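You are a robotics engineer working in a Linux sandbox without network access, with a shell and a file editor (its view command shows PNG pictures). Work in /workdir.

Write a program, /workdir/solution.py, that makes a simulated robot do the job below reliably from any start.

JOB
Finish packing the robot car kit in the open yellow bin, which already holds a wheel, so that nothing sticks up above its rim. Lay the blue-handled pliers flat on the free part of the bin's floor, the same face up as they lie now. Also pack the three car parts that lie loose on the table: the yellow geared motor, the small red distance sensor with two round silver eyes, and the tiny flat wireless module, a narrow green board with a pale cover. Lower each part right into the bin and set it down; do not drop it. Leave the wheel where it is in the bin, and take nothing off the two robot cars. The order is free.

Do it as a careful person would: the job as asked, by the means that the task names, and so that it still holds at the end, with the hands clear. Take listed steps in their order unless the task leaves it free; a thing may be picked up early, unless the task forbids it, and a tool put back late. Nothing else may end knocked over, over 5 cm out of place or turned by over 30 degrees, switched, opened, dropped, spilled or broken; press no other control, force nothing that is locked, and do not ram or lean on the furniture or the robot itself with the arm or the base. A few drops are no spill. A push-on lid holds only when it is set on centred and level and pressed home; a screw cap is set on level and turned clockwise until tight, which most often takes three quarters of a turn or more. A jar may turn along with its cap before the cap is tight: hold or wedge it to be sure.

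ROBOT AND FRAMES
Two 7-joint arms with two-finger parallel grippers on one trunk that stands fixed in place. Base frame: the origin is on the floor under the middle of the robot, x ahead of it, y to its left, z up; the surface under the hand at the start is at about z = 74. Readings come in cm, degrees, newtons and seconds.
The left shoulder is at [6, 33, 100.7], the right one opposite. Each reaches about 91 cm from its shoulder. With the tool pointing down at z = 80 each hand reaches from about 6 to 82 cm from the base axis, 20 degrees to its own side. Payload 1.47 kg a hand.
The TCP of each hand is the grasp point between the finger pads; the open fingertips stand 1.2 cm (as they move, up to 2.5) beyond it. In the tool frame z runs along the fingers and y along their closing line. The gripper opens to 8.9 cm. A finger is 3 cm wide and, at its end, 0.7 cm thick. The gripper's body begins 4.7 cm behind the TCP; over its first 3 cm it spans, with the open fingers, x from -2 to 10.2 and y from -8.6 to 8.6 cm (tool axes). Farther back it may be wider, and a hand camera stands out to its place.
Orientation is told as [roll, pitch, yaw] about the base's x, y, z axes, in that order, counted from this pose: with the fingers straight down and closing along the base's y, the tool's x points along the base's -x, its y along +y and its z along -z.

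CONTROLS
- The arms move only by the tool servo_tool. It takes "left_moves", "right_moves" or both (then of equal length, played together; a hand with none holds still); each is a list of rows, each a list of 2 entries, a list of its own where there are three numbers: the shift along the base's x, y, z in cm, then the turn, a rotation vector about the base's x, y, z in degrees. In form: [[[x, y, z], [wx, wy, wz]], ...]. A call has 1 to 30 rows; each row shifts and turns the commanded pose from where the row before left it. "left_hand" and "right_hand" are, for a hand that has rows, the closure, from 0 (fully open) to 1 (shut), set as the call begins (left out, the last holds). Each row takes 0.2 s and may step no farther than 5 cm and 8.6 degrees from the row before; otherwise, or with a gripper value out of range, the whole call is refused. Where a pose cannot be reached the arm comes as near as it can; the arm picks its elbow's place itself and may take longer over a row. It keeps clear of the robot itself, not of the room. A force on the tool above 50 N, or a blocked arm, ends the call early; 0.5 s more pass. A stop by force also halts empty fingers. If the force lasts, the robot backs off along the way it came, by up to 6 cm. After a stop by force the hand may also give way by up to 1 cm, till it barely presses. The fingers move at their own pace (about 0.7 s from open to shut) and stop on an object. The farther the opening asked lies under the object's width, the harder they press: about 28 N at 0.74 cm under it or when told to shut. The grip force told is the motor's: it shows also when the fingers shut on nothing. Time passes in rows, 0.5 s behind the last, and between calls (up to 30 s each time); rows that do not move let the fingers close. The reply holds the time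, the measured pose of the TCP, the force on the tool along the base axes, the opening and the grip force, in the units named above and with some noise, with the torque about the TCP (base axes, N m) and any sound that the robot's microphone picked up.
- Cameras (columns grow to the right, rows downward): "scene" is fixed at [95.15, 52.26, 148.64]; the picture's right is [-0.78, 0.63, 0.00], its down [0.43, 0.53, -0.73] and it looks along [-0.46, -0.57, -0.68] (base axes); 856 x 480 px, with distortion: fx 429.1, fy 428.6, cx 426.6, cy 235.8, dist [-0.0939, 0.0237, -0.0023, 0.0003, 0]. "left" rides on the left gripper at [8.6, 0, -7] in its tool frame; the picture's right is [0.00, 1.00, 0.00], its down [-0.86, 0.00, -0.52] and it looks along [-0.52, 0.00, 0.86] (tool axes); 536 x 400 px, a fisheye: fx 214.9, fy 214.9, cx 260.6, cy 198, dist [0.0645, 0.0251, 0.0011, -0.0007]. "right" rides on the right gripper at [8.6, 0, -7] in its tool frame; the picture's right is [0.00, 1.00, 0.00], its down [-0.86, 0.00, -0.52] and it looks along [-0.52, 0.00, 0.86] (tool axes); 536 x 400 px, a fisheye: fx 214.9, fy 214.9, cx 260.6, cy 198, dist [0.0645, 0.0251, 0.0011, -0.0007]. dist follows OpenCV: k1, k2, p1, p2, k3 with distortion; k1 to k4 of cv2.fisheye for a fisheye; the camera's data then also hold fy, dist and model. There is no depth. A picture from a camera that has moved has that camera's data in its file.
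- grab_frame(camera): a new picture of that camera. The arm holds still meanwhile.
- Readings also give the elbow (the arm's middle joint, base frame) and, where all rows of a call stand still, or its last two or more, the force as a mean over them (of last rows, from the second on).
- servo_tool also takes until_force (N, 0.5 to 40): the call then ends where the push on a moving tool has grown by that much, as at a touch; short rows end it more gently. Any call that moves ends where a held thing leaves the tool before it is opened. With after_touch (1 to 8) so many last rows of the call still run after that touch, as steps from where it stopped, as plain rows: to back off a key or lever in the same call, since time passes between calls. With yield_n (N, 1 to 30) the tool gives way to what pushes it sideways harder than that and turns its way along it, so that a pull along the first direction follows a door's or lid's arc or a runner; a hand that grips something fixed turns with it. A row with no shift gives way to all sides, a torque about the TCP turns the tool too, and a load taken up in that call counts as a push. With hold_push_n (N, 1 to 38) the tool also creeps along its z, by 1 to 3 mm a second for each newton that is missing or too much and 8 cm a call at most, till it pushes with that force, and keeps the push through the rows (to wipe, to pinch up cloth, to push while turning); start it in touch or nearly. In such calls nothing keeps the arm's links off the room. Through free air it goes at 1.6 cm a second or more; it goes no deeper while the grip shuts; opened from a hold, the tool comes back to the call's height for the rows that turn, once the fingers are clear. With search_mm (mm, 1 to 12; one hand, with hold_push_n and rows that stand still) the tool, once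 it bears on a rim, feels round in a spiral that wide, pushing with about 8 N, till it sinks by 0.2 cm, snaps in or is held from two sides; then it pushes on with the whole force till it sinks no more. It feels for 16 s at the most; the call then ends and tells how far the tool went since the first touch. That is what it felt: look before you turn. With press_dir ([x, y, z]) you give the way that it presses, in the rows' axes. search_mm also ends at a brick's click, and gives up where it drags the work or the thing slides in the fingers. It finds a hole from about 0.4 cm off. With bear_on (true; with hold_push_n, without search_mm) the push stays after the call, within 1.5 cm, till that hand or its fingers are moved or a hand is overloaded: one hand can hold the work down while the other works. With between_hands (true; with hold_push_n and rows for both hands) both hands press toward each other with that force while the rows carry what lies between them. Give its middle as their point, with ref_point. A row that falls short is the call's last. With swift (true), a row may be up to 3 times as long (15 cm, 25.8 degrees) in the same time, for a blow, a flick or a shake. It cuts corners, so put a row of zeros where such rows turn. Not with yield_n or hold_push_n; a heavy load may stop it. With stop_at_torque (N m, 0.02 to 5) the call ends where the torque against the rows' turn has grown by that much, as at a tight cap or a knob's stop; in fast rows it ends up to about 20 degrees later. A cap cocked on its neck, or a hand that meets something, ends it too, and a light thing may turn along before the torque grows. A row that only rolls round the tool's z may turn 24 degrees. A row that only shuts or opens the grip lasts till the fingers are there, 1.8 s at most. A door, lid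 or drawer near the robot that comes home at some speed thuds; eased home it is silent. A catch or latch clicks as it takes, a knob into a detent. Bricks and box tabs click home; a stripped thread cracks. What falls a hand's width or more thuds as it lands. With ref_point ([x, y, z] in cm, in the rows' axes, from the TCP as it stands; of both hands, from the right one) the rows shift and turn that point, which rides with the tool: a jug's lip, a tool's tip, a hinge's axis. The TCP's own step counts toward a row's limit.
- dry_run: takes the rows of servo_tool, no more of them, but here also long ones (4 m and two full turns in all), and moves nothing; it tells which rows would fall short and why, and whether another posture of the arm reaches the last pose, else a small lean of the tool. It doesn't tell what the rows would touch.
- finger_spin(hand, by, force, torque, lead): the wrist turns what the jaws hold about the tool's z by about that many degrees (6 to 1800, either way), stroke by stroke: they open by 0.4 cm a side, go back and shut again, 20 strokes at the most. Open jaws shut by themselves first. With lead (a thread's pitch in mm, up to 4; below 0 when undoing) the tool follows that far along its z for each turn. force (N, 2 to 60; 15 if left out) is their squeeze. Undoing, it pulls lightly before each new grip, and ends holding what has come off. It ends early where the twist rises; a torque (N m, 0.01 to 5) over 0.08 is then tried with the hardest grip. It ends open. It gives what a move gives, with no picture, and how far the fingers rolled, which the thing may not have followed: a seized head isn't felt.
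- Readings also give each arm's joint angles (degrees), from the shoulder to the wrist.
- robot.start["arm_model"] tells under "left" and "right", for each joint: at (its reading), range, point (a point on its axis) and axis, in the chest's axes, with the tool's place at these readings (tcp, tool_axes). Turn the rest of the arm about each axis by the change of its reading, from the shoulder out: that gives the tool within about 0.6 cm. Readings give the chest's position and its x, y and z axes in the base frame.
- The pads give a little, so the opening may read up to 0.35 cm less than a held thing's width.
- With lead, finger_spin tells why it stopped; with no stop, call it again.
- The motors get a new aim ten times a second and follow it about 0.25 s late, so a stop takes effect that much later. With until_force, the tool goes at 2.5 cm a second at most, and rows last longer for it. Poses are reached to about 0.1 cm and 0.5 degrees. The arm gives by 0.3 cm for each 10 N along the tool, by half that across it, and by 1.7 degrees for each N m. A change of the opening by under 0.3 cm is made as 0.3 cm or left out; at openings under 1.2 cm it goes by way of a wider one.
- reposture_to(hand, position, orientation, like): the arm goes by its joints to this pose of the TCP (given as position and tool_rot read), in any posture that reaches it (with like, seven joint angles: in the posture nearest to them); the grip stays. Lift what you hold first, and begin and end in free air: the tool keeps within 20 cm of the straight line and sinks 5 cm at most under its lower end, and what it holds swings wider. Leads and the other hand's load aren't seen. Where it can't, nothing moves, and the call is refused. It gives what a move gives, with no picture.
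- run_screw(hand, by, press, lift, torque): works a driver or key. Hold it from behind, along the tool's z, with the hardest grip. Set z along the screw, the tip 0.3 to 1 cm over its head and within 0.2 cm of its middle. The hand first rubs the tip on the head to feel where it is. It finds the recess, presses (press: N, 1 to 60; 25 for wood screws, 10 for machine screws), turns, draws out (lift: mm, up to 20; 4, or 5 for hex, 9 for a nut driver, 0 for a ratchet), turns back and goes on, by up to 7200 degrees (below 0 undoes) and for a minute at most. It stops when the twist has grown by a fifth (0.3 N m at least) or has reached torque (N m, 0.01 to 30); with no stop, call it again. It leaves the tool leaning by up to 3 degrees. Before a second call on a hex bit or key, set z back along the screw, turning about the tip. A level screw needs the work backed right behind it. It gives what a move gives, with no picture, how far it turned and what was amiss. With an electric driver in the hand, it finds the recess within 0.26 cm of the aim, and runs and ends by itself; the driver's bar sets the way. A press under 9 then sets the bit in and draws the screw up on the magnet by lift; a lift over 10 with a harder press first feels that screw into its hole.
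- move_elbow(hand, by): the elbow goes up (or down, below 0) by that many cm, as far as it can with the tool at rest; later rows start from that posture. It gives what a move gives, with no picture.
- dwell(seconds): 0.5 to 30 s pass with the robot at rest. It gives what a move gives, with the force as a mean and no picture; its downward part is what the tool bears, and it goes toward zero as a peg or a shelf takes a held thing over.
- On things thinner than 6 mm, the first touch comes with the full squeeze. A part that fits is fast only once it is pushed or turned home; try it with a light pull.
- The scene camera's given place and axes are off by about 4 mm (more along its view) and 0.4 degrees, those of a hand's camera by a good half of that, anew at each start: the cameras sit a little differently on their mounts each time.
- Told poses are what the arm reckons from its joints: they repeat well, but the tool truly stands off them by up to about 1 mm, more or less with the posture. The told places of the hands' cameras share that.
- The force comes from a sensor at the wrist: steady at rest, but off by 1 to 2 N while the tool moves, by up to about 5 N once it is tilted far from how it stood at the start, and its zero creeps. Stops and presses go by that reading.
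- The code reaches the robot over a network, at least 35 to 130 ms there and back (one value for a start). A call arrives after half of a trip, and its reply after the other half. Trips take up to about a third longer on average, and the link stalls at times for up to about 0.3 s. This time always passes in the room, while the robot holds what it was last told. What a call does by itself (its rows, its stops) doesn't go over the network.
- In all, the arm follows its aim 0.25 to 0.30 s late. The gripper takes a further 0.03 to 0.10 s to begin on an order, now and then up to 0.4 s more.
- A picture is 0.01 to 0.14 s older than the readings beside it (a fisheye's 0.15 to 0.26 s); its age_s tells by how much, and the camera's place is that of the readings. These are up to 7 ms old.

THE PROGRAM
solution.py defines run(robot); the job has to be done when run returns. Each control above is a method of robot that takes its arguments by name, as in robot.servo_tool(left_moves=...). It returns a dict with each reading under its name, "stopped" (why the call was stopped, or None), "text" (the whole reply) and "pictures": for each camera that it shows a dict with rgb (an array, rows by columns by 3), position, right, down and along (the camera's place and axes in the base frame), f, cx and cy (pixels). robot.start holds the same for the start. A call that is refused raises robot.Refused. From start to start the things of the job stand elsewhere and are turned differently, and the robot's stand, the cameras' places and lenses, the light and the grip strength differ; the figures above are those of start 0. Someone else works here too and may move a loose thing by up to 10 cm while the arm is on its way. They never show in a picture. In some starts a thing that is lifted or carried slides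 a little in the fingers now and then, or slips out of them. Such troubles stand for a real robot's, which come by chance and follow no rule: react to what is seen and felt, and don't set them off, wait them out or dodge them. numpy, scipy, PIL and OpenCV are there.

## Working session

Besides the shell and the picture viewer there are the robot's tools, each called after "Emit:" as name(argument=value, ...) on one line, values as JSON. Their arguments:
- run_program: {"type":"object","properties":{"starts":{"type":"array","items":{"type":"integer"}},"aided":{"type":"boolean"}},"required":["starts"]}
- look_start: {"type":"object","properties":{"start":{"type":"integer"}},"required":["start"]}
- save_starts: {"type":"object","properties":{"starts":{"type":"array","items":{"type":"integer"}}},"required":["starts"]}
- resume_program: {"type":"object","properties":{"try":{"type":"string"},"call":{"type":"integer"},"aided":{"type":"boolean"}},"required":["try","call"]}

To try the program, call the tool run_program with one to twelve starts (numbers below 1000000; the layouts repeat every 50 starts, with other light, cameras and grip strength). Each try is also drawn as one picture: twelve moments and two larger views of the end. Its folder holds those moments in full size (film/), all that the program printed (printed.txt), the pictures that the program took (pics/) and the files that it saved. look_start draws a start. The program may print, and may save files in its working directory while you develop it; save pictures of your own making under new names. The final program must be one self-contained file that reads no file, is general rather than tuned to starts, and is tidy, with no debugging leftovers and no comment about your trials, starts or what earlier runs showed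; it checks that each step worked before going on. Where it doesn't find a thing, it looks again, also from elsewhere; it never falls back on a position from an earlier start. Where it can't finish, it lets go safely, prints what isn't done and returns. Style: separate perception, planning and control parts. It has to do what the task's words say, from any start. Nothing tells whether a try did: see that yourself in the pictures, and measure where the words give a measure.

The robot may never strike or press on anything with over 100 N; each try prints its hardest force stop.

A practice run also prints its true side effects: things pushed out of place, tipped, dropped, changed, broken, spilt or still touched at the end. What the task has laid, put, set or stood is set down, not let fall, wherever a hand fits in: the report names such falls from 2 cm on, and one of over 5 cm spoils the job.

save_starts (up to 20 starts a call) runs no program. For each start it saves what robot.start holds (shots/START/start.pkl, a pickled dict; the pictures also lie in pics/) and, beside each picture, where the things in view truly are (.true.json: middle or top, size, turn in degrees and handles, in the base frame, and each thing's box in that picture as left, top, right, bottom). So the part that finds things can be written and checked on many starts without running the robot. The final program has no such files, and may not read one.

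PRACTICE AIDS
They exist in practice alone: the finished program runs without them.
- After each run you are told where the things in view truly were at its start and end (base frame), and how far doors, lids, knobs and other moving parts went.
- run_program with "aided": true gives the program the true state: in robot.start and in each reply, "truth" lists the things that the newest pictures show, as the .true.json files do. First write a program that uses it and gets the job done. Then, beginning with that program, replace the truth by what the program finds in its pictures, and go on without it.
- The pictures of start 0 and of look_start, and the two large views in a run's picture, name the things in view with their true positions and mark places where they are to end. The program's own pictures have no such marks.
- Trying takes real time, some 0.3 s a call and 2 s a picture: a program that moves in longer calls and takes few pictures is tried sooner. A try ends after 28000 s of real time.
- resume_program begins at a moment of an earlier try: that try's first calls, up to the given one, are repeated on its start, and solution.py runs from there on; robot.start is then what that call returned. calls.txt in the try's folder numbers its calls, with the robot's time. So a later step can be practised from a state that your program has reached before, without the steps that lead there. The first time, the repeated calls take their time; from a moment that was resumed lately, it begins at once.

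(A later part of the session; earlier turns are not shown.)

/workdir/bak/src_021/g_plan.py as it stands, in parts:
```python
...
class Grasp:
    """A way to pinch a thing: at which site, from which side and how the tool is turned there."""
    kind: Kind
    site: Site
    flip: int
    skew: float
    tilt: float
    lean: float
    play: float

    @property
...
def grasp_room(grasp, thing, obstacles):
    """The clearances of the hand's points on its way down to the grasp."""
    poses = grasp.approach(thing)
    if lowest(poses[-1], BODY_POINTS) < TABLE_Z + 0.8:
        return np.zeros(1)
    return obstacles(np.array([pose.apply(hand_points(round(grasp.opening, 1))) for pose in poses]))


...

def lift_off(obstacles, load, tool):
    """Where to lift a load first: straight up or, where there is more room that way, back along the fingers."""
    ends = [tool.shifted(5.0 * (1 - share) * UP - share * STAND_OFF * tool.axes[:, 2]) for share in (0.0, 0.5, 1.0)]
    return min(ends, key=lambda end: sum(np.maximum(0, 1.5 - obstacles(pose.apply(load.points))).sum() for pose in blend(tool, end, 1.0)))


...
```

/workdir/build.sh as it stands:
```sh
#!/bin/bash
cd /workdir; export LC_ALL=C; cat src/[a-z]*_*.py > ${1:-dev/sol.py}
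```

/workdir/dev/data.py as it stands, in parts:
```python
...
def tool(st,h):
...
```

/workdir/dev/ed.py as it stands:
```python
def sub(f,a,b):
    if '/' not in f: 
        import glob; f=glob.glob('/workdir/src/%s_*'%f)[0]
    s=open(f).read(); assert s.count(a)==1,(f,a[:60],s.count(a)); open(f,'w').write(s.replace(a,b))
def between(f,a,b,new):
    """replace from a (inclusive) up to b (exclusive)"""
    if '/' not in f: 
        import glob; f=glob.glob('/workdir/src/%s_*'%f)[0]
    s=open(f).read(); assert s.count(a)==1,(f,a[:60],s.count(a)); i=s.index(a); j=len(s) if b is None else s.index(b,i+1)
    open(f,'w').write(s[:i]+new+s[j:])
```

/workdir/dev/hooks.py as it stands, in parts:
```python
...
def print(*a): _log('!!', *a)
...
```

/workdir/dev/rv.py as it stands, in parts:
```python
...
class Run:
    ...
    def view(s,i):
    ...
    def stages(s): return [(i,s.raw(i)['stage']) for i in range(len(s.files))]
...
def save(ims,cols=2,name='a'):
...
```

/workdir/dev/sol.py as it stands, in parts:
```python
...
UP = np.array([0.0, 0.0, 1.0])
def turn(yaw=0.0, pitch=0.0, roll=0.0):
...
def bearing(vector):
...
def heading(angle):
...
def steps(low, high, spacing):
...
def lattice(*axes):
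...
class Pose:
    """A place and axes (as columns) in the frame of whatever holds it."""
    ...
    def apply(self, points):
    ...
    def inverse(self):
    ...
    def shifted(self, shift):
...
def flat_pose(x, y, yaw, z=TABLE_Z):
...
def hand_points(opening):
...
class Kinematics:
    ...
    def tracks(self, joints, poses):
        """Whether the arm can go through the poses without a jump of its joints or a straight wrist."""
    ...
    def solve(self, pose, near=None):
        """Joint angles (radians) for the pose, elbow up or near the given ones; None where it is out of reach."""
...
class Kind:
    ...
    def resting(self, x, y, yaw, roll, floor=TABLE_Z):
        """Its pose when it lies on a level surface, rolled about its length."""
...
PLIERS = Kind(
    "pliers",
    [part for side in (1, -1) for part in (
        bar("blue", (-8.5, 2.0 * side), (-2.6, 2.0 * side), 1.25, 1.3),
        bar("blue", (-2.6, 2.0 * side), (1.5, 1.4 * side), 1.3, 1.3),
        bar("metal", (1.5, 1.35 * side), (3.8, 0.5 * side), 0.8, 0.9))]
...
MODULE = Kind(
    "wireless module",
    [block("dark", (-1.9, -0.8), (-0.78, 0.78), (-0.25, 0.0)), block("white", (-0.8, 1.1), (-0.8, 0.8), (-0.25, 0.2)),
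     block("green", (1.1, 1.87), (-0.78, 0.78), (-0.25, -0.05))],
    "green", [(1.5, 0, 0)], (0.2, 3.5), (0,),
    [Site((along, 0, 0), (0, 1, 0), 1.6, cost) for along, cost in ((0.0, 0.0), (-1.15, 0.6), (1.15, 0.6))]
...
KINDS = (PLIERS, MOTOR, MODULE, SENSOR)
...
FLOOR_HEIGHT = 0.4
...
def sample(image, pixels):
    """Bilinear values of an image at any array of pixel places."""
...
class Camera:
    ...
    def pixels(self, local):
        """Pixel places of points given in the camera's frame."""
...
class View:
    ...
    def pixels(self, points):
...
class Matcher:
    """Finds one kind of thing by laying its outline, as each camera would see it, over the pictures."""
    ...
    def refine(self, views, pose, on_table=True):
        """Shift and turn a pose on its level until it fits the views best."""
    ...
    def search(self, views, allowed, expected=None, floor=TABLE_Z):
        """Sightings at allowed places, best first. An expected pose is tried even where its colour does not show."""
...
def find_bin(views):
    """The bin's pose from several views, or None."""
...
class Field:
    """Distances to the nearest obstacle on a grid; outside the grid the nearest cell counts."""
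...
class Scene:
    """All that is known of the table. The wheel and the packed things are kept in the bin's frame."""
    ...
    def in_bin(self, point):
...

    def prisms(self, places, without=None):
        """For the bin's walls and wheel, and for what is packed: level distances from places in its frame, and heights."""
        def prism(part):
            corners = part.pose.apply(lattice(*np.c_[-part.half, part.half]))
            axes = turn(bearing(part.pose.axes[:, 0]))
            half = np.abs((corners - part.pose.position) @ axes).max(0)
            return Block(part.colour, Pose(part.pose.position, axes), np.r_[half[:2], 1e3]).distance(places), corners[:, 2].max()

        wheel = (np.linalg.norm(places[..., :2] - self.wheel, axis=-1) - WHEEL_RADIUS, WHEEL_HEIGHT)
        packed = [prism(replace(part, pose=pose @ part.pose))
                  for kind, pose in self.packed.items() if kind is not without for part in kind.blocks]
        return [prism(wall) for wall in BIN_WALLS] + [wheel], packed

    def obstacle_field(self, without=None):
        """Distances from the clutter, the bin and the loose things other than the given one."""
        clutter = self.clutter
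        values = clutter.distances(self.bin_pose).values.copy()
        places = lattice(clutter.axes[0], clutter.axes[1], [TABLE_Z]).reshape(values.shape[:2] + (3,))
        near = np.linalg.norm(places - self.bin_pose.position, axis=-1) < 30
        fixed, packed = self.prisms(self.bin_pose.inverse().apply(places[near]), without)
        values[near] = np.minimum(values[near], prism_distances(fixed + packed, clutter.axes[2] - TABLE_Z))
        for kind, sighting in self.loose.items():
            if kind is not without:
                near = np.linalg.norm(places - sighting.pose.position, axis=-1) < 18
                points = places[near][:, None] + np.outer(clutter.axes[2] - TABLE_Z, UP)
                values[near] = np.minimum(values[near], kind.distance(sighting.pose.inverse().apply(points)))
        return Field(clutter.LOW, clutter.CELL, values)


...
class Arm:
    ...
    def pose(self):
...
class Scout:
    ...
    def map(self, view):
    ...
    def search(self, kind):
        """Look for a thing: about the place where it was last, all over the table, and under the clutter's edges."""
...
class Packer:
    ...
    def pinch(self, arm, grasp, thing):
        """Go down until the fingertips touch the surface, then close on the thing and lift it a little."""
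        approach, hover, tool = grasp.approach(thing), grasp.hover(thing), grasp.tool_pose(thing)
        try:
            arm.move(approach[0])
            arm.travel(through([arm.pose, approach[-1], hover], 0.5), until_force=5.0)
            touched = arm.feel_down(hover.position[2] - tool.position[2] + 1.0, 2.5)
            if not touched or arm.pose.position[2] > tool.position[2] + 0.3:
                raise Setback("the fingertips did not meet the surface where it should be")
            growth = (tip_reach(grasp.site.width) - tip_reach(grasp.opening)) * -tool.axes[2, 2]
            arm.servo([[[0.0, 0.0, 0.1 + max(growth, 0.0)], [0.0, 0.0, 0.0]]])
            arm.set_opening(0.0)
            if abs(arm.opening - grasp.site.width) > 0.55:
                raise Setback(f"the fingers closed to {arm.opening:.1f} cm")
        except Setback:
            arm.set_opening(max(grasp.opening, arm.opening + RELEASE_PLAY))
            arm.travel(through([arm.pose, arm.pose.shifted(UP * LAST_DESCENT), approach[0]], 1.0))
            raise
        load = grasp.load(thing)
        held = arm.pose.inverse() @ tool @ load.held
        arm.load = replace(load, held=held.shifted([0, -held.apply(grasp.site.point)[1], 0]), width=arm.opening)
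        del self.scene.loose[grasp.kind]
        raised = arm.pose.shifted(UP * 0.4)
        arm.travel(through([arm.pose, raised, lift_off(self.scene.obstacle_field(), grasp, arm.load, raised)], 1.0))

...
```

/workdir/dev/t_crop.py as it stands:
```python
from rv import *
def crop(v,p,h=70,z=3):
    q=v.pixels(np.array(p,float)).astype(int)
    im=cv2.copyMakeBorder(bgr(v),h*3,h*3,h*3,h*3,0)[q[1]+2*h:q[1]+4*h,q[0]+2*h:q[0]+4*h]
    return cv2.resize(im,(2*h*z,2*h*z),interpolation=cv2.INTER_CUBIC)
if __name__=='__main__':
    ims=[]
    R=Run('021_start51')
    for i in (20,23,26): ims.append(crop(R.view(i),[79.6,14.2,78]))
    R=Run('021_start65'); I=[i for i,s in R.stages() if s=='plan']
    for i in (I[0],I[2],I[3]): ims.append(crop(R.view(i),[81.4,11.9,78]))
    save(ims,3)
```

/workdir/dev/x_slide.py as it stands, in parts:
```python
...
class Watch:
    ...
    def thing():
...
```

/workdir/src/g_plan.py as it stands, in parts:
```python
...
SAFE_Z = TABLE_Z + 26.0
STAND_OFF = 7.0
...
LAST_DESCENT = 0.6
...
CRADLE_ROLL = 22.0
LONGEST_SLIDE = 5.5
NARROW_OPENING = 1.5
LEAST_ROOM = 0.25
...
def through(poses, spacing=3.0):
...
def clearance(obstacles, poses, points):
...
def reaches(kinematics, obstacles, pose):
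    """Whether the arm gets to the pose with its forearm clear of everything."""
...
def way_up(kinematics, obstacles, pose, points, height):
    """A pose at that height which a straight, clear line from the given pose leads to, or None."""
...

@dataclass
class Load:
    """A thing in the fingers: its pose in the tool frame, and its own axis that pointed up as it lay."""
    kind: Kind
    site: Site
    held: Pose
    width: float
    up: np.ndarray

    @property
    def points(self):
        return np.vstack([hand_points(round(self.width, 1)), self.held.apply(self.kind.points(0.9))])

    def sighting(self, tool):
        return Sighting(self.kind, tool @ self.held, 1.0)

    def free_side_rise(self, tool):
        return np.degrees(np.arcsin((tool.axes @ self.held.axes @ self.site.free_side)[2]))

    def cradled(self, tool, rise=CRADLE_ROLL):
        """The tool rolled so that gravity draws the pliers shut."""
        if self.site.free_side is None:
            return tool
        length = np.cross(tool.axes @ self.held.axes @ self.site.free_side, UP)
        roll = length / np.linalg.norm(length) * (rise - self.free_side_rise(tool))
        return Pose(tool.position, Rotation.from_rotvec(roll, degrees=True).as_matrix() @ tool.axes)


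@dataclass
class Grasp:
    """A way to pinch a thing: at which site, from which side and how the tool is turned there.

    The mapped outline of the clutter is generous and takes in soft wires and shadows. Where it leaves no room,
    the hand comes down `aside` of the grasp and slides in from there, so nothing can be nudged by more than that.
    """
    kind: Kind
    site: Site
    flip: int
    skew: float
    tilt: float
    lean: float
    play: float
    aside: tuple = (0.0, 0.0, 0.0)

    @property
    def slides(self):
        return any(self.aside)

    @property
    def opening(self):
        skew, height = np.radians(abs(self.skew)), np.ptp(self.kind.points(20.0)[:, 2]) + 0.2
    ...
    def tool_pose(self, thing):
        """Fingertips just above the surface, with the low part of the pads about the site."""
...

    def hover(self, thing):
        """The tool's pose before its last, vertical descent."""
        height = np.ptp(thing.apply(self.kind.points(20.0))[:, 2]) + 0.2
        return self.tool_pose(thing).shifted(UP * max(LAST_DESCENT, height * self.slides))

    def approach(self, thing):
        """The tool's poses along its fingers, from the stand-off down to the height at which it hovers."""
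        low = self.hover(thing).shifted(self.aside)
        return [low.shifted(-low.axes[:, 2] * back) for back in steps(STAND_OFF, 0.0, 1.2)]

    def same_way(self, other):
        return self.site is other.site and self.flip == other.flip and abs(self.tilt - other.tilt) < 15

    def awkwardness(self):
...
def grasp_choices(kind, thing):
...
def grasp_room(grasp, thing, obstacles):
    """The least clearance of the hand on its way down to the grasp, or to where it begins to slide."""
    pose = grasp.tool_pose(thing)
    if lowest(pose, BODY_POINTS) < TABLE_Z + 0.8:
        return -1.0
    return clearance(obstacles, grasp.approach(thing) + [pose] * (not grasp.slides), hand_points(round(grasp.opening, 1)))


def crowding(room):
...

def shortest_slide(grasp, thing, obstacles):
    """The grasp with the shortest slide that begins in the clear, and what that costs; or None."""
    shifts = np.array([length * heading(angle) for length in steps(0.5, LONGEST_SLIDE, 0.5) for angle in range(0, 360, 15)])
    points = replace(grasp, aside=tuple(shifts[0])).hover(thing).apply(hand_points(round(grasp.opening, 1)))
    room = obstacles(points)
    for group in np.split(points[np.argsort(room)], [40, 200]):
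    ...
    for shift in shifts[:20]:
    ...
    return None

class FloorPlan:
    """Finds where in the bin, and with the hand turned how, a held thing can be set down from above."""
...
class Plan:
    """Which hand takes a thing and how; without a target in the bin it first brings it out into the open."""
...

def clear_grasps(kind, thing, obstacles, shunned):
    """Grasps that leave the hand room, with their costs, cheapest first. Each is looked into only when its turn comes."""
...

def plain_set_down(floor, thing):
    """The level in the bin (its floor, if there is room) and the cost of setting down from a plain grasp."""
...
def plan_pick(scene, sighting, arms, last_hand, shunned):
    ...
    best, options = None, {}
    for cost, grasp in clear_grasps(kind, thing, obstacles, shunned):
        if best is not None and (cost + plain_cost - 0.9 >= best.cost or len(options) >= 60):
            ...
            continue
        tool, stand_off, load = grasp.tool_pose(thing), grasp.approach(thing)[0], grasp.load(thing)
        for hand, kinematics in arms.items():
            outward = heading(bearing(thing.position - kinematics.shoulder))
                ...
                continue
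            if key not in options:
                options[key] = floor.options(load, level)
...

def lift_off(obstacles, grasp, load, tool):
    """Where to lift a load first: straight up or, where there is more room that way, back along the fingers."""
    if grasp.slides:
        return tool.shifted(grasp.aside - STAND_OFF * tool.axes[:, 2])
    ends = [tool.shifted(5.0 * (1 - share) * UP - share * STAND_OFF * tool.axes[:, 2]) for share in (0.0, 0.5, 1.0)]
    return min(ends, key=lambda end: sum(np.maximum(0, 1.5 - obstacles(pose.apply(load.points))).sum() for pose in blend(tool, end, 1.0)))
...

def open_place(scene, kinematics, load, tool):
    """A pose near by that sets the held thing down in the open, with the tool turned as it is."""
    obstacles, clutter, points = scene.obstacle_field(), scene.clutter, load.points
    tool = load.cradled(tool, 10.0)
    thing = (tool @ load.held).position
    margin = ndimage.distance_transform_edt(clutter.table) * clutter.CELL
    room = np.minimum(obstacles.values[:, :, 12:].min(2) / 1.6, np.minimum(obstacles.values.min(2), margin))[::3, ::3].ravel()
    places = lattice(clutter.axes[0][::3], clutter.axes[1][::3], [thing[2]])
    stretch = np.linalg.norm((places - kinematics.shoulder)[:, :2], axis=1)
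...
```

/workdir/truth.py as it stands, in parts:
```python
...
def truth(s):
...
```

```bash
cd /workdir && cat dev/t_hard4.py dev/t_map.py; ls runs/024_start7 | grep -v "^v" ; grep -v "carry\|held\|measure_bin" runs/024_start7/log.txt | cut -c1-190 | head -40
```

```text
from t_hard2 import *
from t_map import hm
ax,s=pickle.load(open('/tmp/wire.pkl','rb'))
Q=np.argwhere(s>.92); P=np.stack([ax[k][Q[:,k]] for k in range(3)],1)
low=P[(P[:,1]<14.4)&(P[:,0]<80.5)&(P[:,2]>75.3)&(P[:,2]<78)]; blk=P[(P[:,1]<16)&(P[:,0]<77)&(P[:,2]>79)&(P[:,2]<81.5)]
K=load_scene('017_start1/scene146.gz')[1]; ims=[]
for n,last in(('022_start1',30),('022_start51',30),('022_start15',29),('022_start65',29)):
    sc,R=rebuild(n,last); ob=sc.obstacle_field(MODULE); th=sc.loose[MODULE].pose
    print(n,th.position,'wire room',np.percentile(ob(low),[50,90,100]),np.percentile(ob(blk),[50,90,100]))
    pickle.dump((np.packbits(sc.clutter.solid),sc.clutter.table),open('/tmp/%s.pkl'%n,'wb'))
    t=time.time(); p=plan_pick(sc,sc.loose[MODULE],K,'left',[]); mark=None
    if p: show(p,t); mark=p.grasp.tool_pose(th).apply(hand_points(round(p.grasp.opening,1)))
    ims+=hm(sc,th.position,14,mark=mark)
save(ims,4)
from rv import *
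def hm(sc,c,half=22,z=7,mark=None):
    cl=sc.clutter; ob=cl.obstacles(sc.bin_pose)
    i0,j0=np.round((c[:2]-cl.LOW[:2])/cl.CELL).astype(int); n=int(half/cl.CELL)
    sub=np.pad(ob,((n,n),(n,n),(0,0)))[i0:i0+2*n,j0:j0+2*n]
    ims=[]
    for lo,hi in((0,2),(3,6),(7,11),(12,22)):
        k=sub[:,:,int(lo*2):int(hi*2)].mean(2)
        im=np.where(k>0,150-150*k,255).astype(np.uint8)[::-1,::-1]
        im=cv2.cvtColor(cv2.resize(im,(300,300),interpolation=cv2.INTER_NEAREST),cv2.COLOR_GRAY2BGR)
        s=300/(2*half)
        for kind,sg in sc.loose.items():
            for p in sg.pose.apply(kind.points(.4)):
                cv2.circle(im,(int(150-(p[1]-c[1])*s),int(150-(p[0]-c[0])*s)),0,(0,160,0),-1)
        cv2.circle(im,(150,150),2,(255,0,255),-1)
        if mark is not None:
            for p in mark:
                if lo<=p[2]-74<hi: cv2.circle(im,(int(150-(p[1]-c[1])*s),int(150-(p[0]-c[0])*s)),0,(0,0,255),-1)
        cv2.putText(im,'z %d-%d'%(lo,hi),(3,14),0,.5,(255,0,0),1); cv2.rectangle(im,(0,0),(299,299),(255,0,0)); ims.append(im)
    return ims
if __name__=='__main__':
    ims=[]
    for f,c in(('017_start1/scene146.gz',[79.6,14.2]),('017_start15/scene123.gz',[81.4,11.9]),('017_start7/scene136.gz',[75.8,18.4])):
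        ims+=hm(load_scene(f)[0],np.array(c))
    save(ims,4)
calls.txt
film
film.png
log.txt
pics
printed.txt
scene141.gz
scene197.gz
scene253.gz
scene309.gz
scene365.gz
scene416.gz
solution.py
[ 45|38] survey [31.01 15.05] -0.1 true [31.0, 15.0] 0.0 wheel [3.5  5.75] plie 0.89 [54.62 12.98] | gear 0.70 [ 35.05 -17.11] | wire 0.48 [78.81 33.8 ] | dist 0.89 [ 61.68 -14.31]
[ 45|38] plan pliers left site [-2.    1.92  1.44] flip 1 skew 0 tilt 10 lean 0 play 0.6 strain 0.08 cost 1.42 lvl 0.4 -> [-0.75  1.  ] [90. 10. 10.]
[ 79|44] close_in #12 0.93 err [0.05 0.1  0.  ] -0 tilt 1/0
[111|57] lower True early -0.05 at [-0.75  0.75  3.38] [90. 10. 10.] F [-0.4 -0.1 -1.1] w 1.51
[126|67] confirm #15 None err [0.05 0.02 0.38] -1 tilt 1/10 at [-2.91 -1.51  1.58] bin [31.05 14.99] -0.2 true [31.0, 15.0] 0.0
[126|67] plan geared right site [0.5  0.   1.83] flip 1 skew 0 tilt 0 lean 0 play 1.0 strain 0.00 cost 0.93 lvl 0.4 -> [ 3.5 -0.5] [180.   5.  -5.]
[146|73] close_in #16 0.79 err [0.06 0.11 0.  ] 0 tilt 0/0
[180|86] lower True early 0.11 at [ 3.5  -0.5   3.17] [-180.    5.   -5.] F [-0.2  0.1  0.3] w 1.84
[193|96] confirm #19 None err [ 0.12 -0.13  0.26] 1 tilt 0/7 at [ 3.09 -0.31  1.76] bin [30.93 14.98] 0.0 true [31.0, 15.0] 0.0
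[288|135] plan wirele left site [0.  0.  3.8] flip 1 skew -18 tilt 61 lean 0 play 1.0 strain 20.74 cost 23.95 lvl 0.4 -> FETCH SLIDE [-4.76 -2.75]
[311|141]   setback it lies otherwise than thought in close_in
[311|141] !! wireless module: it lies otherwise than thought
[448|191] plan wirele left site [0.  0.  3.8] flip 1 skew 10 tilt 30 lean 0 play 1.0 strain 5.74 cost 7.92 lvl 0.4 -> [ 2.5 -6. ] [150.  30.  15.] SLIDE [-0.35  0.35]
[473|197]   setback it lies otherwise than thought in close_in
[473|197] !! wireless module: it lies otherwise than thought
[610|247] plan wirele left site [0.  0.  3.8] flip -1 skew -18 tilt -10 lean 0 play 1.0 strain 7.76 cost 9.83 lvl 0.4 -> [ 2.5 -6. ] [170.   5.  15.] SLIDE [-1.5  0. ]
[637|253]   setback it lies otherwise than thought in close_in
[637|253] !! wireless module: it lies otherwise than thought
[766|303] plan wirele left site [0.  0.  3.8] flip -1 skew 10 tilt -10 lean 0 play 1.0 strain 5.26 cost 7.34 lvl 0.4 -> [ 2.5 -6. ] [170.   5.  15.] SLIDE [-0.25  0.43]
[791|309]   setback it lies otherwise than thought in close_in
[791|309] !! wireless module: it lies otherwise than thought
[927|359] plan wirele left site [1.15 0.   1.6 ] flip -1 skew 42 tilt 48 lean 0 play 1.0 strain 9.54 cost 11.07 lvl 0.4 -> [ 2.  -6.5] [140.  35.  15.] SLIDE [-0.71  0.71]
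[952|365]   setback it lies otherwise than thought in close_in
[952|365] !! wireless module: it lies otherwise than thought
[1077|410] plan wirele left site [0.  0.  3.8] flip -1 skew 18 tilt -10 lean 0 play 1.0 strain 5.54 cost 7.62 lvl 0.4 -> [ 2.5 -6. ] [170.   5.  15.] SLIDE [0.  0.5]
[1103|416]   setback it lies otherwise than thought in close_in
[1103|416] !! wireless module: it lies otherwise than thought
[1103|416] plan distan right site [0.  0.  1.6] flip 1 skew 0 tilt 10 lean 0 play 1.0 strain 0.32 cost 0.88 lvl 0.4 -> [ 3.5 -4. ] [180.  10.   5.]
[1130|423] close_in #95 0.85 err [-0.07 -0.19  0.  ] 1 tilt 17/17
[1164|436] lower True early -0.11 at [ 3.5  -4.    3.54] [180.  10.   5.] F [-0.2 -0.5  0.6] w 1.40
[1179|446] confirm #98 None err [ 0.12 -0.01  0.1 ] 0 tilt 17/5 at [ 3.65 -4.2   1.4 ] bin [30.98 14.99] -0.2 true [31.0, 15.0] 0.0
```

```bash
cd /workdir/dev && cat data.py | head -40; cat > t_tex.py <<'E'
from rv import *
import glob,os
M=Matcher(MODULE); T=[]; ims=[]
g=lattice(steps(-2.6,2.6,.04),steps(-1.6,1.6,.04),[0.0]); sh=(len(steps(-2.6,2.6,.04)),-1,3)
for d in sorted(glob.glob('/workdir/runs/021_*')):
    R=Run(os.path.basename(d))
    for i,s in R.stages():
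        if s!='close_in': continue
        v=R.view(i); t=v.truth.get('wireless module')
        if not t or 'centre' not in t or np.linalg.norm(np.array(t['centre'])-v.tool.position)>12: continue
        p=MODULE.resting(*t['centre'][:2],t['yaw']-14,0); s=M.refine([v],p)
        im=sample(v.rgb,v.pixels(s.pose.apply(g))).reshape(sh); ims.append(cv2.resize(im[...,::-1],None,fx=2,fy=2))
        T.append(sample(v.layers,v.pixels(s.pose.apply(g))).reshape(sh[:2]+(4,))); print(d[-3:],i,'%.2f'%s.score,'%.0f'%np.linalg.norm(v.pose.position-p.position),end=' | ')
save(ims,6); np.save('/tmp/tex.npy',np.array(T))
E
python3 t_tex.py
```

```text
import sys; sys.path.insert(0,'/workdir/dev'); sys.path.insert(0,'/workdir')
import numpy as np, cv2, glob, pickle, time
from cam import snaps, tile
from truth import truth, start
import sol
from sol import *
RUNS={int(r.split('start')[1]):r for r in sorted(glob.glob('/workdir/runs/005_*')+glob.glob('/workdir/runs/010_*'))}
RUNS=dict(sorted(RUNS.items()))
def tool(st,h):
    r=st[h+'_tool_rot']; return Pose(np.array(st[h+'_position'],float),tool_axes(r[2],r[1],r[0]))
def load(s):
    S=snaps(RUNS[s])
    for f,p in zip(sorted(glob.glob(RUNS[s]+'/snap_*.pkl')),S):
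        h=p['hand']=f.split('/')[-1].split('_')[2]; p['tool']=tool(p['state'],h); p['w']=p['state'][h+'_grip_width']
    return S
def views(s,cal=True):
    S=load(s); st=start(s); C={}
    for h in('left','right'):
        C[h]=Camera(st['pictures'][h],tool(st,h))
        if cal: C[h].calibrate([p for p in S if p['hand']==h and p['tag']=='survey'])
    V=[]
    for p in S:
        v=View(C[p['hand']],p,p['tool'],p['w']); v.tag=p['tag']; v.rgb=p['rgb']; v.w=p['w']; V.append(v)
    for h in('left','right'):
        v=View(C[h],st['pictures'][h],tool(st,h),8.9); v.tag='start'; v.rgb=st['pictures'][h]['rgb']; V.append(v)
    return V
def over(v):
    im=v.rgb[...,::-1].copy(); im[v.bare]=(im[v.bare]*[.6,1,.6]).astype('u1'); im[~v.visible]//=3; return im
def truepose(t):
    n=t['name']; x,y=t['centre'][:2]
    if n=='pliers':
        p=np.array([x,y,0])+0.78*heading(t['yaw']+90); return PLIERS.resting(p[0],p[1],t['yaw'],0)
    if n=='geared motor': return MOTOR.resting(x,y,t['yaw']+90,0)
    if n=='distance sensor': return SENSOR.resting(x,y,t['yaw']+3,17)
    return MODULE.resting(x,y,t['yaw']-14,0)
def show(M,v,pose,R=40,z=3,txt=''):
    c=v.pixels(pose.position); g=M.outline((pose.position-v.pose.position)@pose.axes)
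    A=np.array([[z,0,(R-c[0])*z],[0,z,(R-c[1])*z]])
    im=cv2.warpAffine(np.ascontiguousarray(v.rgb[...,::-1]),A,(2*R*z,2*R*z),flags=cv2.INTER_CUBIC)
    for q in v.pixels(pose.apply(g['rim'][::5])): cv2.circle(im,tuple(((q-c+R)*z).round().astype(int)),0,(255,0,255),-1)
t50 23 0.86 18 | t51 26 0.60 20 | t51 35 0.87 20 | t52 26 0.84 20 | t54 20 0.59 19 | t55 26 0.89 20 | t55 41 0.80 20 | t56 26 0.75 19 | t58 26 0.87 19 | t59 20 0.63 19 | t61 26 0.82 19 | t63 20 0.69 18 | t68 26 0.83 20 | 
```

View /workdir/pics/a.png

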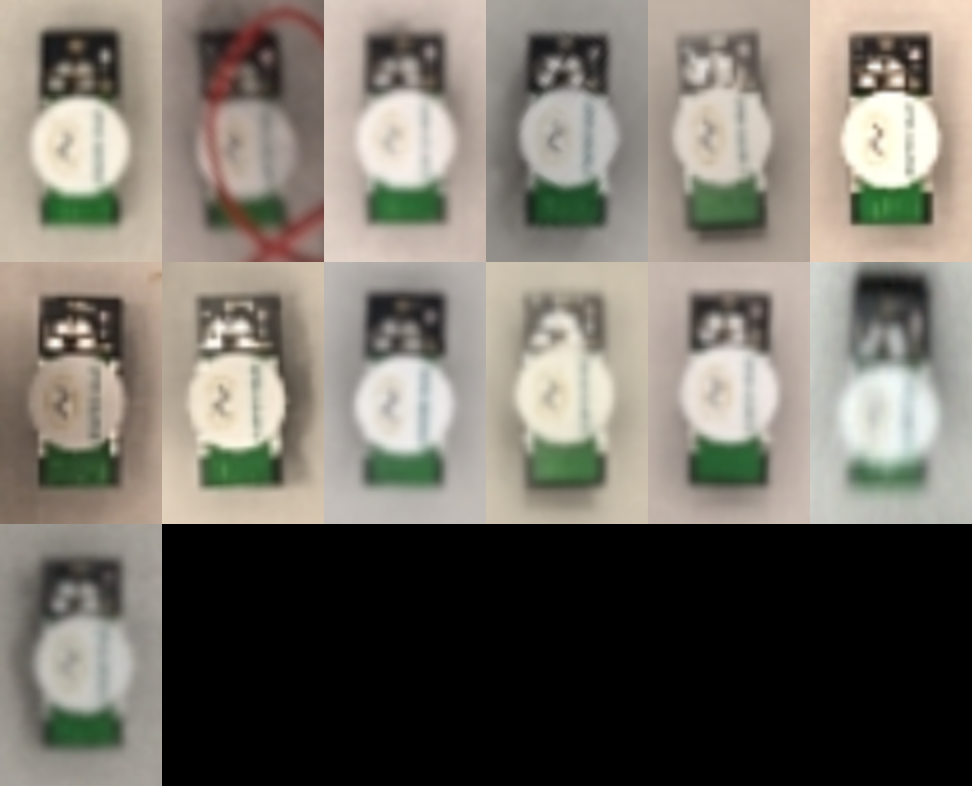

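```bash
cd /workdir/dev && nproc && ls ../runs | tr '\n' ' ' | cut -c1-1500; cat t_shade3.py; cat > t_stat.py <<'E'
from rv import *
import os
from multiprocessing import Pool
def job(d):
    try: R=Run(os.path.basename(d))
    except Exception as e: return None
    S=R.stages(); sv=[R.view(i) for i,s in S if s=='survey']; b=find_bin(sv); sc=Scene(b,np.zeros(2)); T={}
    for v in sv: T.update({k:t for k,t in v.truth.items() if 'centre' in t})
    out=os.path.basename(d)
    for k in KINDS:
        f=Matcher(k).search(sv,lambda p: not sc.in_bin(p)); c=np.array(T[k.name]['centre'][:2]) if k.name in T else np.zeros(2)
        tr=[s.score for s in f if np.linalg.norm(s.pose.position[:2]-c)<2]; fa=[s for s in f if np.linalg.norm(s.pose.position[:2]-c)>=(9 if k is PLIERS else 3)]
        out+=' | %.2f %.2f %s'%(max(tr+[0]),fa[0].score if fa else 0,(fa[0].pose.position[:2]-b.position[:2]).round().astype(int) if fa and fa[0].score>.45 else '')
    return out
D=sorted(glob.glob('/workdir/runs/016_*')+glob.glob('/workdir/runs/02[1-4]_*')+glob.glob('/workdir/runs/017_*'))
with Pool(4) as p:
    for o in p.imap(job,D): print(o)
E
OMP_NUM_THREADS=1 timeout 550 python3 t_stat.py
```

```text
2
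002_start0 003_start0 004_start0 005_start1 005_start15 005_start2 005_start7 006_start7 007_start0 008_start0 009_start1 010_start0 010_start12 010_start13 010_start14 010_start16 010_start17 010_start18 010_start3 010_start4 010_start6 010_start8 011_start0 012_start0 013_start0 014_start3 014_start4 014_start5 014_start6 014_start8 014_start9 015_start3 016_start10 016_start11 016_start12 016_start13 016_start14 016_start16 016_start17 017_start1 017_start15 017_start18 017_start19 017_start2 017_start3 017_start7 018_start1 019_start7 020_start7 021_start50 021_start51 021_start52 021_start54 021_start55 021_start56 021_start58 021_start59 021_start61 021_start63 021_start65 021_start68 022_start1 022_start15 022_start51 022_start65 023_start1 023_start15 024_start1 024_start15 024_start51 024_start57 024_start65 024_start7 025_start1 025_start15 
from rv import *
R=Run('020_start7'); M=ShadeMatcher(); th=MODULE.resting(75.8,18.4,-4,0)
V=[R.view(i) for i in range(17,25)]
for v in V:
    d=v.pose.position-th.position
    print('cam',v.pose.position,'el %.0f'%np.degrees(np.arcsin(d[2]/np.linalg.norm(d))),M.scores(v,[th])[0],Matcher(MODULE).scores(v,[th])[0],len(M.seeds(v)))
t=time.time(); f=M.search(V,lambda p:True); print([(round(s.score,2),s.pose.position[:2].round(1).tolist(),round(bearing(s.pose.axes[:,0]))) for s in f[:8]],time.time()-t)
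from t_crop import crop
N=Matcher(MODULE); ims=[]
for s in f[:8]:
    B=M.best_views(V,s.pose)
    flip=Pose(s.pose.position,turn(180)@s.pose.axes)
    print(s.pose.position[:2],len(B),np.array([M.scores(v,[s.pose])[0][0] for v in B]),np.array([N.scores(v,[s.pose])[0][0] for v in B]),np.array([N.scores(v,[flip])[0][0] for v in B]))
    ims.append(crop(B[0],s.pose.position,30,4))
save(ims,4)
016_start10 | 0.90 0.44  | 0.78 0.55 [ 42 -25] | 0.77 0.53 [43 24] | 0.88 0.64 [ 50 -62]
016_start11 | 0.88 0.49 [ 24 -44] | 0.73 0.51 [ 37 -44] | 0.72 0.50 [43 24] | 0.85 0.67 [ 50 -62]
016_start12 | 0.87 0.52 [ 29 -48] | 0.72 0.55 [ 42 -25] | 0.72 0.47 [43 24] | 0.86 0.64 [ 48 -47]
016_start13 | 0.86 0.70 [18  7] | 0.73 0.52 [ 36 -46] | 0.82 0.51 [41 20] | 0.87 0.66 [ 50 -62]
016_start14 | 0.87 0.64 [ 20 -13] | 0.73 0.51 [ 37 -46] | 0.76 0.49 [43 23] | 0.81 0.65 [ 50 -62]
016_start16 | 0.90 0.54 [ 28 -50] | 0.72 0.55 [ 42 -23] | 0.78 0.42  | 0.89 0.64 [ 47 -48]
016_start17 | 0.86 0.47 [ 24 -45] | 0.75 0.51 [ 37 -44] | 0.81 0.53 [ 53 -63] | 0.79 0.63 [ 50 -62]
017_start1 | 0.90 0.61 [37  1] | 0.72 0.52 [ 35 -44] | 0.66 0.52 [43 24] | 0.86 0.61 [ 47 -48]
017_start15 | 0.89 0.52 [ 18 -49] | 0.59 0.53 [ 35 -44] | 0.64 0.50 [43 24] | 0.84 0.65 [52 10]
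017_start18 | 0.89 0.43  | 0.78 0.53 [ 42 -25] | 0.74 0.50 [43 24] | 0.86 0.63 [ 48 -47]
017_start19 | 0.90 0.55 [ 28 -50] | 0.77 0.55 [ 42 -24] | 0.75 0.42  | 0.87 0.66 [ 47 -48]
017_start2 | 0.89 0.60 [ 15 -54] | 0.76 0.53 [ 41 -24] | 0.67 0.48 [44 24] | 0.88 0.66 [ 50 -62]
017_start3 | 0.89 0.68 [30  2] | 0.74 0.54 [ 43 -24] | 0.64 0.50 [43 23] | 0.84 0.64 [ 48 -48]
017_start7 | 0.89 0.57 [ 18 -46] | 0.69 0.53 [ 35 -44] | 0.00 0.47 [42 20] | 0.89 0.63 [ 26 -33]
021_start50 | 0.89 0.70 [ 31 -15] | 0.76 0.52 [ 37 -46] | 0.73 0.49 [43 24] | 0.90 0.66 [ 50 -62]
021_start51 | 0.91 0.53 [ 19 -46] | 0.67 0.53 [ 35 -44] | 0.62 0.47 [43 24] | 0.87 0.60 [ 47 -47]
021_start52 | 0.89 0.62 [ 13 -55] | 0.74 0.52 [ 41 -25] | 0.80 0.47 [43 24] | 0.88 0.66 [ 50 -62]
021_start54 | 0.90 0.56 [ 28 -50] | 0.79 0.54 [ 42 -23] | 0.81 0.51 [43 24] | 0.90 0.63 [ 47 -48]
021_start55 | 0.88 0.50 [  6 -68] | 0.77 0.52 [ 36 -46] | 0.85 0.48 [48 19] | 0.85 0.66 [ 50 -62]
021_start56 | 0.88 0.48 [ 25 -44] | 0.72 0.55 [ 42 -24] | 0.78 0.46 [42 21] | 0.83 0.64 [ 47 -47]
021_start58 | 0.86 0.48 [ 14 -76] | 0.73 0.54 [ 42 -25] | 0.79 0.49 [43 24] | 0.86 0.65 [ 47 -48]
021_start59 | 0.88 0.50 [  6 -68] | 0.68 0.52 [ 37 -46] | 0.73 0.48 [43 24] | 0.86 0.63 [ 50 -62]
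021_start61 | 0.86 0.44  | 0.77 0.53 [ 43 -24] | 0.69 0.49 [48 19] | 0.84 0.66 [ 50 -62]
021_start63 | 0.87 0.47 [ 10 -66] | 0.63 0.52 [ 37 -46] | 0.73 0.53 [43 24] | 0.87 0.65 [ 50 -62]
021_start65 | 0.90 0.45  | 0.69 0.52 [ 35 -44] | 0.69 0.49 [43 24] | 0.82 0.64 [52 10]
021_start68 | 0.89 0.46 [ 24 -45] | 0.77 0.52 [ 43 -25] | 0.73 0.52 [43 24] | 0.86 0.66 [ 50 -62]
022_start1 | 0.90 0.59 [35  1] | 0.73 0.52 [ 35 -44] | 0.66 0.51 [43 24] | 0.87 0.63 [ 45 -48]
022_start15 | 0.90 0.45  | 0.64 0.51 [ 35 -44] | 0.67 0.51 [43 24] | 0.87 0.64 [52 10]
022_start51 | 0.91 0.60 [36  1] | 0.66 0.53 [ 35 -44] | 0.63 0.48 [43 24] | 0.86 0.63 [52 10]
022_start65 | 0.89 0.45  | 0.69 0.52 [ 35 -44] | 0.70 0.49 [48 19] | 0.84 0.62 [52 10]
None
None
024_start1 | 0.90 0.59 [35  1] | 0.72 0.53 [ 35 -44] | 0.66 0.52 [43 24] | 0.88 0.63 [ 45 -48]
024_start15 | 0.90 0.45 [ 21 -45] | 0.67 0.51 [ 35 -44] | 0.65 0.50 [48 19] | 0.86 0.65 [52 10]
024_start51 | 0.91 0.61 [36  1] | 0.65 0.53 [ 35 -44] | 0.61 0.48 [43 24] | 0.87 0.63 [52 10]
024_start57 | 0.90 0.55 [ 16 -47] | 0.69 0.53 [ 35 -44] | 0.00 0.51 [43 24] | 0.87 0.64 [52 10]
024_start65 | 0.90 0.53 [ 20 -46] | 0.70 0.52 [ 35 -44] | 0.69 0.49 [43 24] | 0.84 0.63 [ 25 -32]
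024_start7 | 0.89 0.57 [ 17 -46] | 0.72 0.53 [ 35 -44] | 0.00 0.48 [48 19] | 0.89 0.63 [52 10]
```

```bash
cd /workdir && mkdir -p bak/src_025 && cp src/*.py bak/src_025/
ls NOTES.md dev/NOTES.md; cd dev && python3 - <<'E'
from ed import *
# ---- remove slides
sub('g','LONGEST_SLIDE = 5.5\n','')
between('g','''    """A way to pinch a thing: at which site''','    kind: Kind\n    site: Site\n    flip','''    """A way to pinch a thing: at which site, from which side and how the tool is turned there."""
''')
between('g','    aside: tuple = (0.0, 0.0, 0.0)','    @property\n    def opening','\n')
between('g','    def hover(self, thing):','    def same_way','''    def approach(self, thing):
        """The tool's poses along its fingers, from the stand-off down to where its last, vertical descent begins."""
        low = self.tool_pose(thing).shifted(UP * LAST_DESCENT)
        return [low.shifted(-low.axes[:, 2] * back) for back in steps(STAND_OFF, 0.0, 1.2)]

''')
sub('g','on its way down to the grasp, or to where it begins to slide.','on its way down to the grasp.')
sub('g','grasp.approach(thing) + [pose] * (not grasp.slides)','grasp.approach(thing) + [pose]')
between('g','def shortest_slide(','class FloorPlan','')
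between('g','def clear_grasps(','def plain_set_down','''def clear_grasps(grasps, thing, obstacles, shunned):
    """Those of the grasps that leave the hand room, with their costs, cheapest first."""
    queue = [(grasp.awkwardness() + 1.5 * sum(map(grasp.same_way, shunned)), number, False, grasp)
             for number, grasp in enumerate(grasps)]
    heapq.heapify(queue)
    while queue:
        cost, number, checked, grasp = heapq.heappop(queue)
        if checked:
            yield cost, grasp
        elif (room := grasp_room(grasp, thing, obstacles)) > LEAST_ROOM:
            heapq.heappush(queue, (cost + crowding(room), number, True, grasp))


def way_in(kinematics, obstacles, grasp, thing):
    """The pose high above from which an arm comes down to a grasp, or None if it cannot get there and lift the thing."""
    tool, stand_off, load = grasp.tool_pose(thing), grasp.approach(thing)[0], grasp.load(thing)
    outward = heading(bearing(thing.position - kinematics.shoulder))
    if not all(reaches(kinematics, obstacles, pose) for pose in (tool.shifted(outward), stand_off)):
        return None
    if way_up(kinematics, obstacles, lift_off(obstacles, load, tool), load.points, SAFE_Z) is None:
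        return None
    return way_up(kinematics, obstacles, stand_off, hand_points(round(grasp.opening, 1)), SAFE_Z)


''')
sub('g','in clear_grasps(kind, thing, obstacles, shunned):','in clear_grasps(grasp_choices(kind, thing), thing, obstacles, shunned):')
between('g','        tool, stand_off, load = grasp.tool_pose(thing), grasp.approach(thing)[0], grasp.load(thing)\n        for hand','            if key not in options:','''        load = grasp.load(thing)
        for hand, kinematics in arms.items():
            entry = way_in(kinematics, obstacles, grasp, thing)
            if entry is None:
                continue
''')
sub('g','def lift_off(obstacles, grasp, load, tool):','def lift_off(obstacles, load, tool):')
sub('g','''    if grasp.slides:
        return tool.shifted(grasp.aside - STAND_OFF * tool.axes[:, 2])
''','')
between('g','def open_place(','    tool = load.cradled(tool, 10.0)','''def headroom(obstacles):
    """For each place on the table, how far off the nearest obstacle is; a hand needs more room higher up."""
    room = np.minimum(obstacles.values[:, :, 12:].min(2) / 1.6, obstacles.values.min(2))
    return Field(obstacles.origin, obstacles.cell, room[..., None])


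def open_place(scene, kinematics, load, tool):
    """A pose near by that sets the held thing down in the open, with the tool turned as it is."""
    obstacles, clutter, points = scene.obstacle_field(), scene.clutter, load.points
''')
sub('g','''    room = np.minimum(obstacles.values[:, :, 12:].min(2) / 1.6, np.minimum(obstacles.values.min(2), margin))[::3, ::3].ravel()
''','''    room = np.minimum(headroom(obstacles).values[..., 0], margin)[::3, ::3].ravel()
''')
open('/workdir/src/g_plan.py','a').write('''

@dataclass
class Stroke:
    """A sweep of the pliers' jaws that rakes a thing out from under the clutter's edge.

    The jaws go in along their length beside the thing, push it across, swinging like a wiper, and draw back.
    """
    thing: Sighting
    course: float
    side: int
    length: float
    swing: float

    JAW = np.array([6.5, 0.0, -0.8])
    GAP = 1.55
    RUN_UP = 9.0
    PITCH = 8.0
    ROLL = 8.0

    @functools.cached_property
    def sweep(self):
        """Level frames on the table under the jaws while they go across."""
        pose, across = self.thing.pose, self.side * heading(self.course + 90)
        beside = (pose.apply(self.thing.kind.points(20.0)) @ across).max() - pose.position @ across + self.GAP
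        frames = [flat_pose(*(pose.position + beside * across)[:2], self.course)]
        for course in self.course - self.side * self.swing * np.linspace(0, 1, int(self.length) + 1)[1:]:
            frames.append(Pose(frames[-1].position + heading(course - 90 * self.side), turn(course)))
        return frames

    @functools.cached_property
    def path(self):
        first, last = self.sweep[0], self.sweep[-1]
        aside = last.shifted(self.side * last.axes[:, 1])
        return ([first.shifted(-back * first.axes[:, 0]) for back in steps(self.RUN_UP, 1, 1.0)] + self.sweep
                + [aside.shifted(-back * last.axes[:, 0]) for back in steps(0, 6, 1.5)])

    @functools.cached_property
    def track(self):
        """The thing's poses while it is pushed along."""
        return [frame @ self.sweep[0].inverse() @ self.thing.pose for frame in self.sweep]

    def pliers_poses(self, roll=0.0):
        axes = turn(0, self.PITCH, roll)
        return [frame @ Pose(-axes @ self.JAW, axes) for frame in self.path]

    def tool_poses(self, load):
        return [pose @ load.held.inverse() for pose in self.pliers_poses(self.ROLL * load.site.free_side[1])]


def intrusion(obstacles, poses, points):
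    """About how much room that may be taken (in cubic cm) the points go through."""
    swept = np.vstack([pose.apply(points) for pose in poses])
    return len(np.unique(np.round(swept[obstacles(swept) < LEAST_ROOM] / 0.5), axis=0)) / 8


def rated_strokes(scene, sighting):
    """Strokes with their costs, cheapest first: they keep out of the clutter and leave the thing in the open."""
    obstacles = scene.obstacle_field(sighting.kind, PLIERS)
    room, points = headroom(obstacles), PLIERS.points()
    rated = []
    for values in itertools.product(range(-90, 91, 10), (1, -1), (6, 9, 12, 15), (0, 20, 40, 60)):
        stroke = Stroke(sighting, *values)
        pliers, end = stroke.pliers_poses(), stroke.track[-1].position
        if room(end) > room(sighting.pose.position) + 1.0 and clearance(obstacles, pliers[::2], points[points[:, 0] < -3]) > LEAST_ROOM:
            cost = (0.1 * intrusion(obstacles, pliers, points) + 0.2 * intrusion(obstacles, stroke.track, sighting.kind.points())
                    + 0.2 * max(0.0, 6.0 - room(end)) ** 2 + 0.1 * stroke.length + 0.01 * stroke.swing + 0.05 * end[0])
            rated.append((cost, stroke))
    return sorted(rated, key=lambda item: item[0])


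def plan_rake(scene, sighting, arms, shunned):
    """A pick of the pliers far back on a handle and a stroke to make with them, or None."""
    pliers = scene.loose[PLIERS].pose
    around_pliers, obstacles = scene.obstacle_field(PLIERS), scene.obstacle_field(sighting.kind, PLIERS)
    grasps = [grasp for grasp in grasp_choices(PLIERS, pliers) if grasp.site.point[0] < -3 and not grasp.lean]
    picks = [Plan(hand, grasp, entry, None, FLOOR_HEIGHT, cost, cost)
             for cost, grasp in clear_grasps(grasps, pliers, around_pliers, shunned) for hand, kinematics in arms.items()
             if (entry := way_in(kinematics, around_pliers, grasp, pliers)) is not None]
    best, least = None, np.inf
    for (stroke_cost, stroke), pick in itertools.product(rated_strokes(scene, sighting), picks):
        if stroke_cost + pick.cost >= least:
            continue
        load, kinematics = pick.grasp.load(pliers), arms[pick.hand]
        tools = stroke.tool_poses(load)
        room = clearance(obstacles, tools[::2], hand_points(round(load.width, 1)))
        cost = stroke_cost + pick.cost + 2 * crowding(room)
        if (room > 0.7 and cost < least and all(reaches(kinematics, obstacles, tool) for tool in tools[::4])
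                and kinematics.tracks(kinematics.solve(tools[0]), tools)
                and all(way_up(kinematics, obstacles, tool.shifted(UP * 2), load.points, SAFE_Z) for tool in (tools[0], tools[-1]))):
            best, least = (pick, stroke), cost
    return best
''')
# ---- scene
sub('f','''    def prisms(self, places, without=None):''','''    def prisms(self, places, *without):''')
sub('f','if kind is not without for part','if kind not in without for part')
sub('f','''    def obstacle_field(self, without=None):
        """Distances from the clutter, the bin and the loose things other than the given one."""''','''    def obstacle_field(self, *without):
        """Distances from the clutter, the bin and the things other than the given ones."""''')
sub('f','apply(places[near]), without)','apply(places[near]), *without)')
sub('f','            if kind is not without:','            if kind not in without:')
E
cd .. && ./build.sh && cat dev/t_hard2.py | head -30
```

```text
NOTES.md
from rv import *
C=(('017_start1/scene146.gz',None),('021_start51/scene126.gz',(79.6,14.2,0)),('017_start15/scene123.gz',None),('021_start65/scene113.gz',None),('017_start7/scene136.gz',(75.8,18.4,10-14)),('017_start18/scene130.gz',(86.2,6.6,-115)))
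def show(p,t):
    g=p.grasp
    print('   %s site %s w%.1f flip %d skew %d tilt %d play %.1f open %.1f aside %s strain %.1f %s %.1fs'%(p.hand,g.site.point[0],g.site.width,g.flip,g.skew,g.tilt,g.play,g.opening,np.array(g.aside[:2]),p.strain,'FETCH' if p.target is None else '',time.time()-t))
if __name__=='__main__':
  for f,tp in C:
    sc,K,T,J,L=load_scene(f)
    if tp and MODULE not in sc.loose: sc.loose[MODULE]=Sighting(MODULE,MODULE.resting(*tp,0),1)
    print(f,sc.loose[MODULE].pose.position,round(bearing(sc.loose[MODULE].pose.axes[:,0])))
    t=time.time(); p=plan_pick(sc,sc.loose[MODULE],K,'left',[])
    if p: show(p,t)
    else: print('  ',None,'%.1fs'%(time.time()-t))ls: cannot access 'dev/NOTES.md': No such file or directory
```

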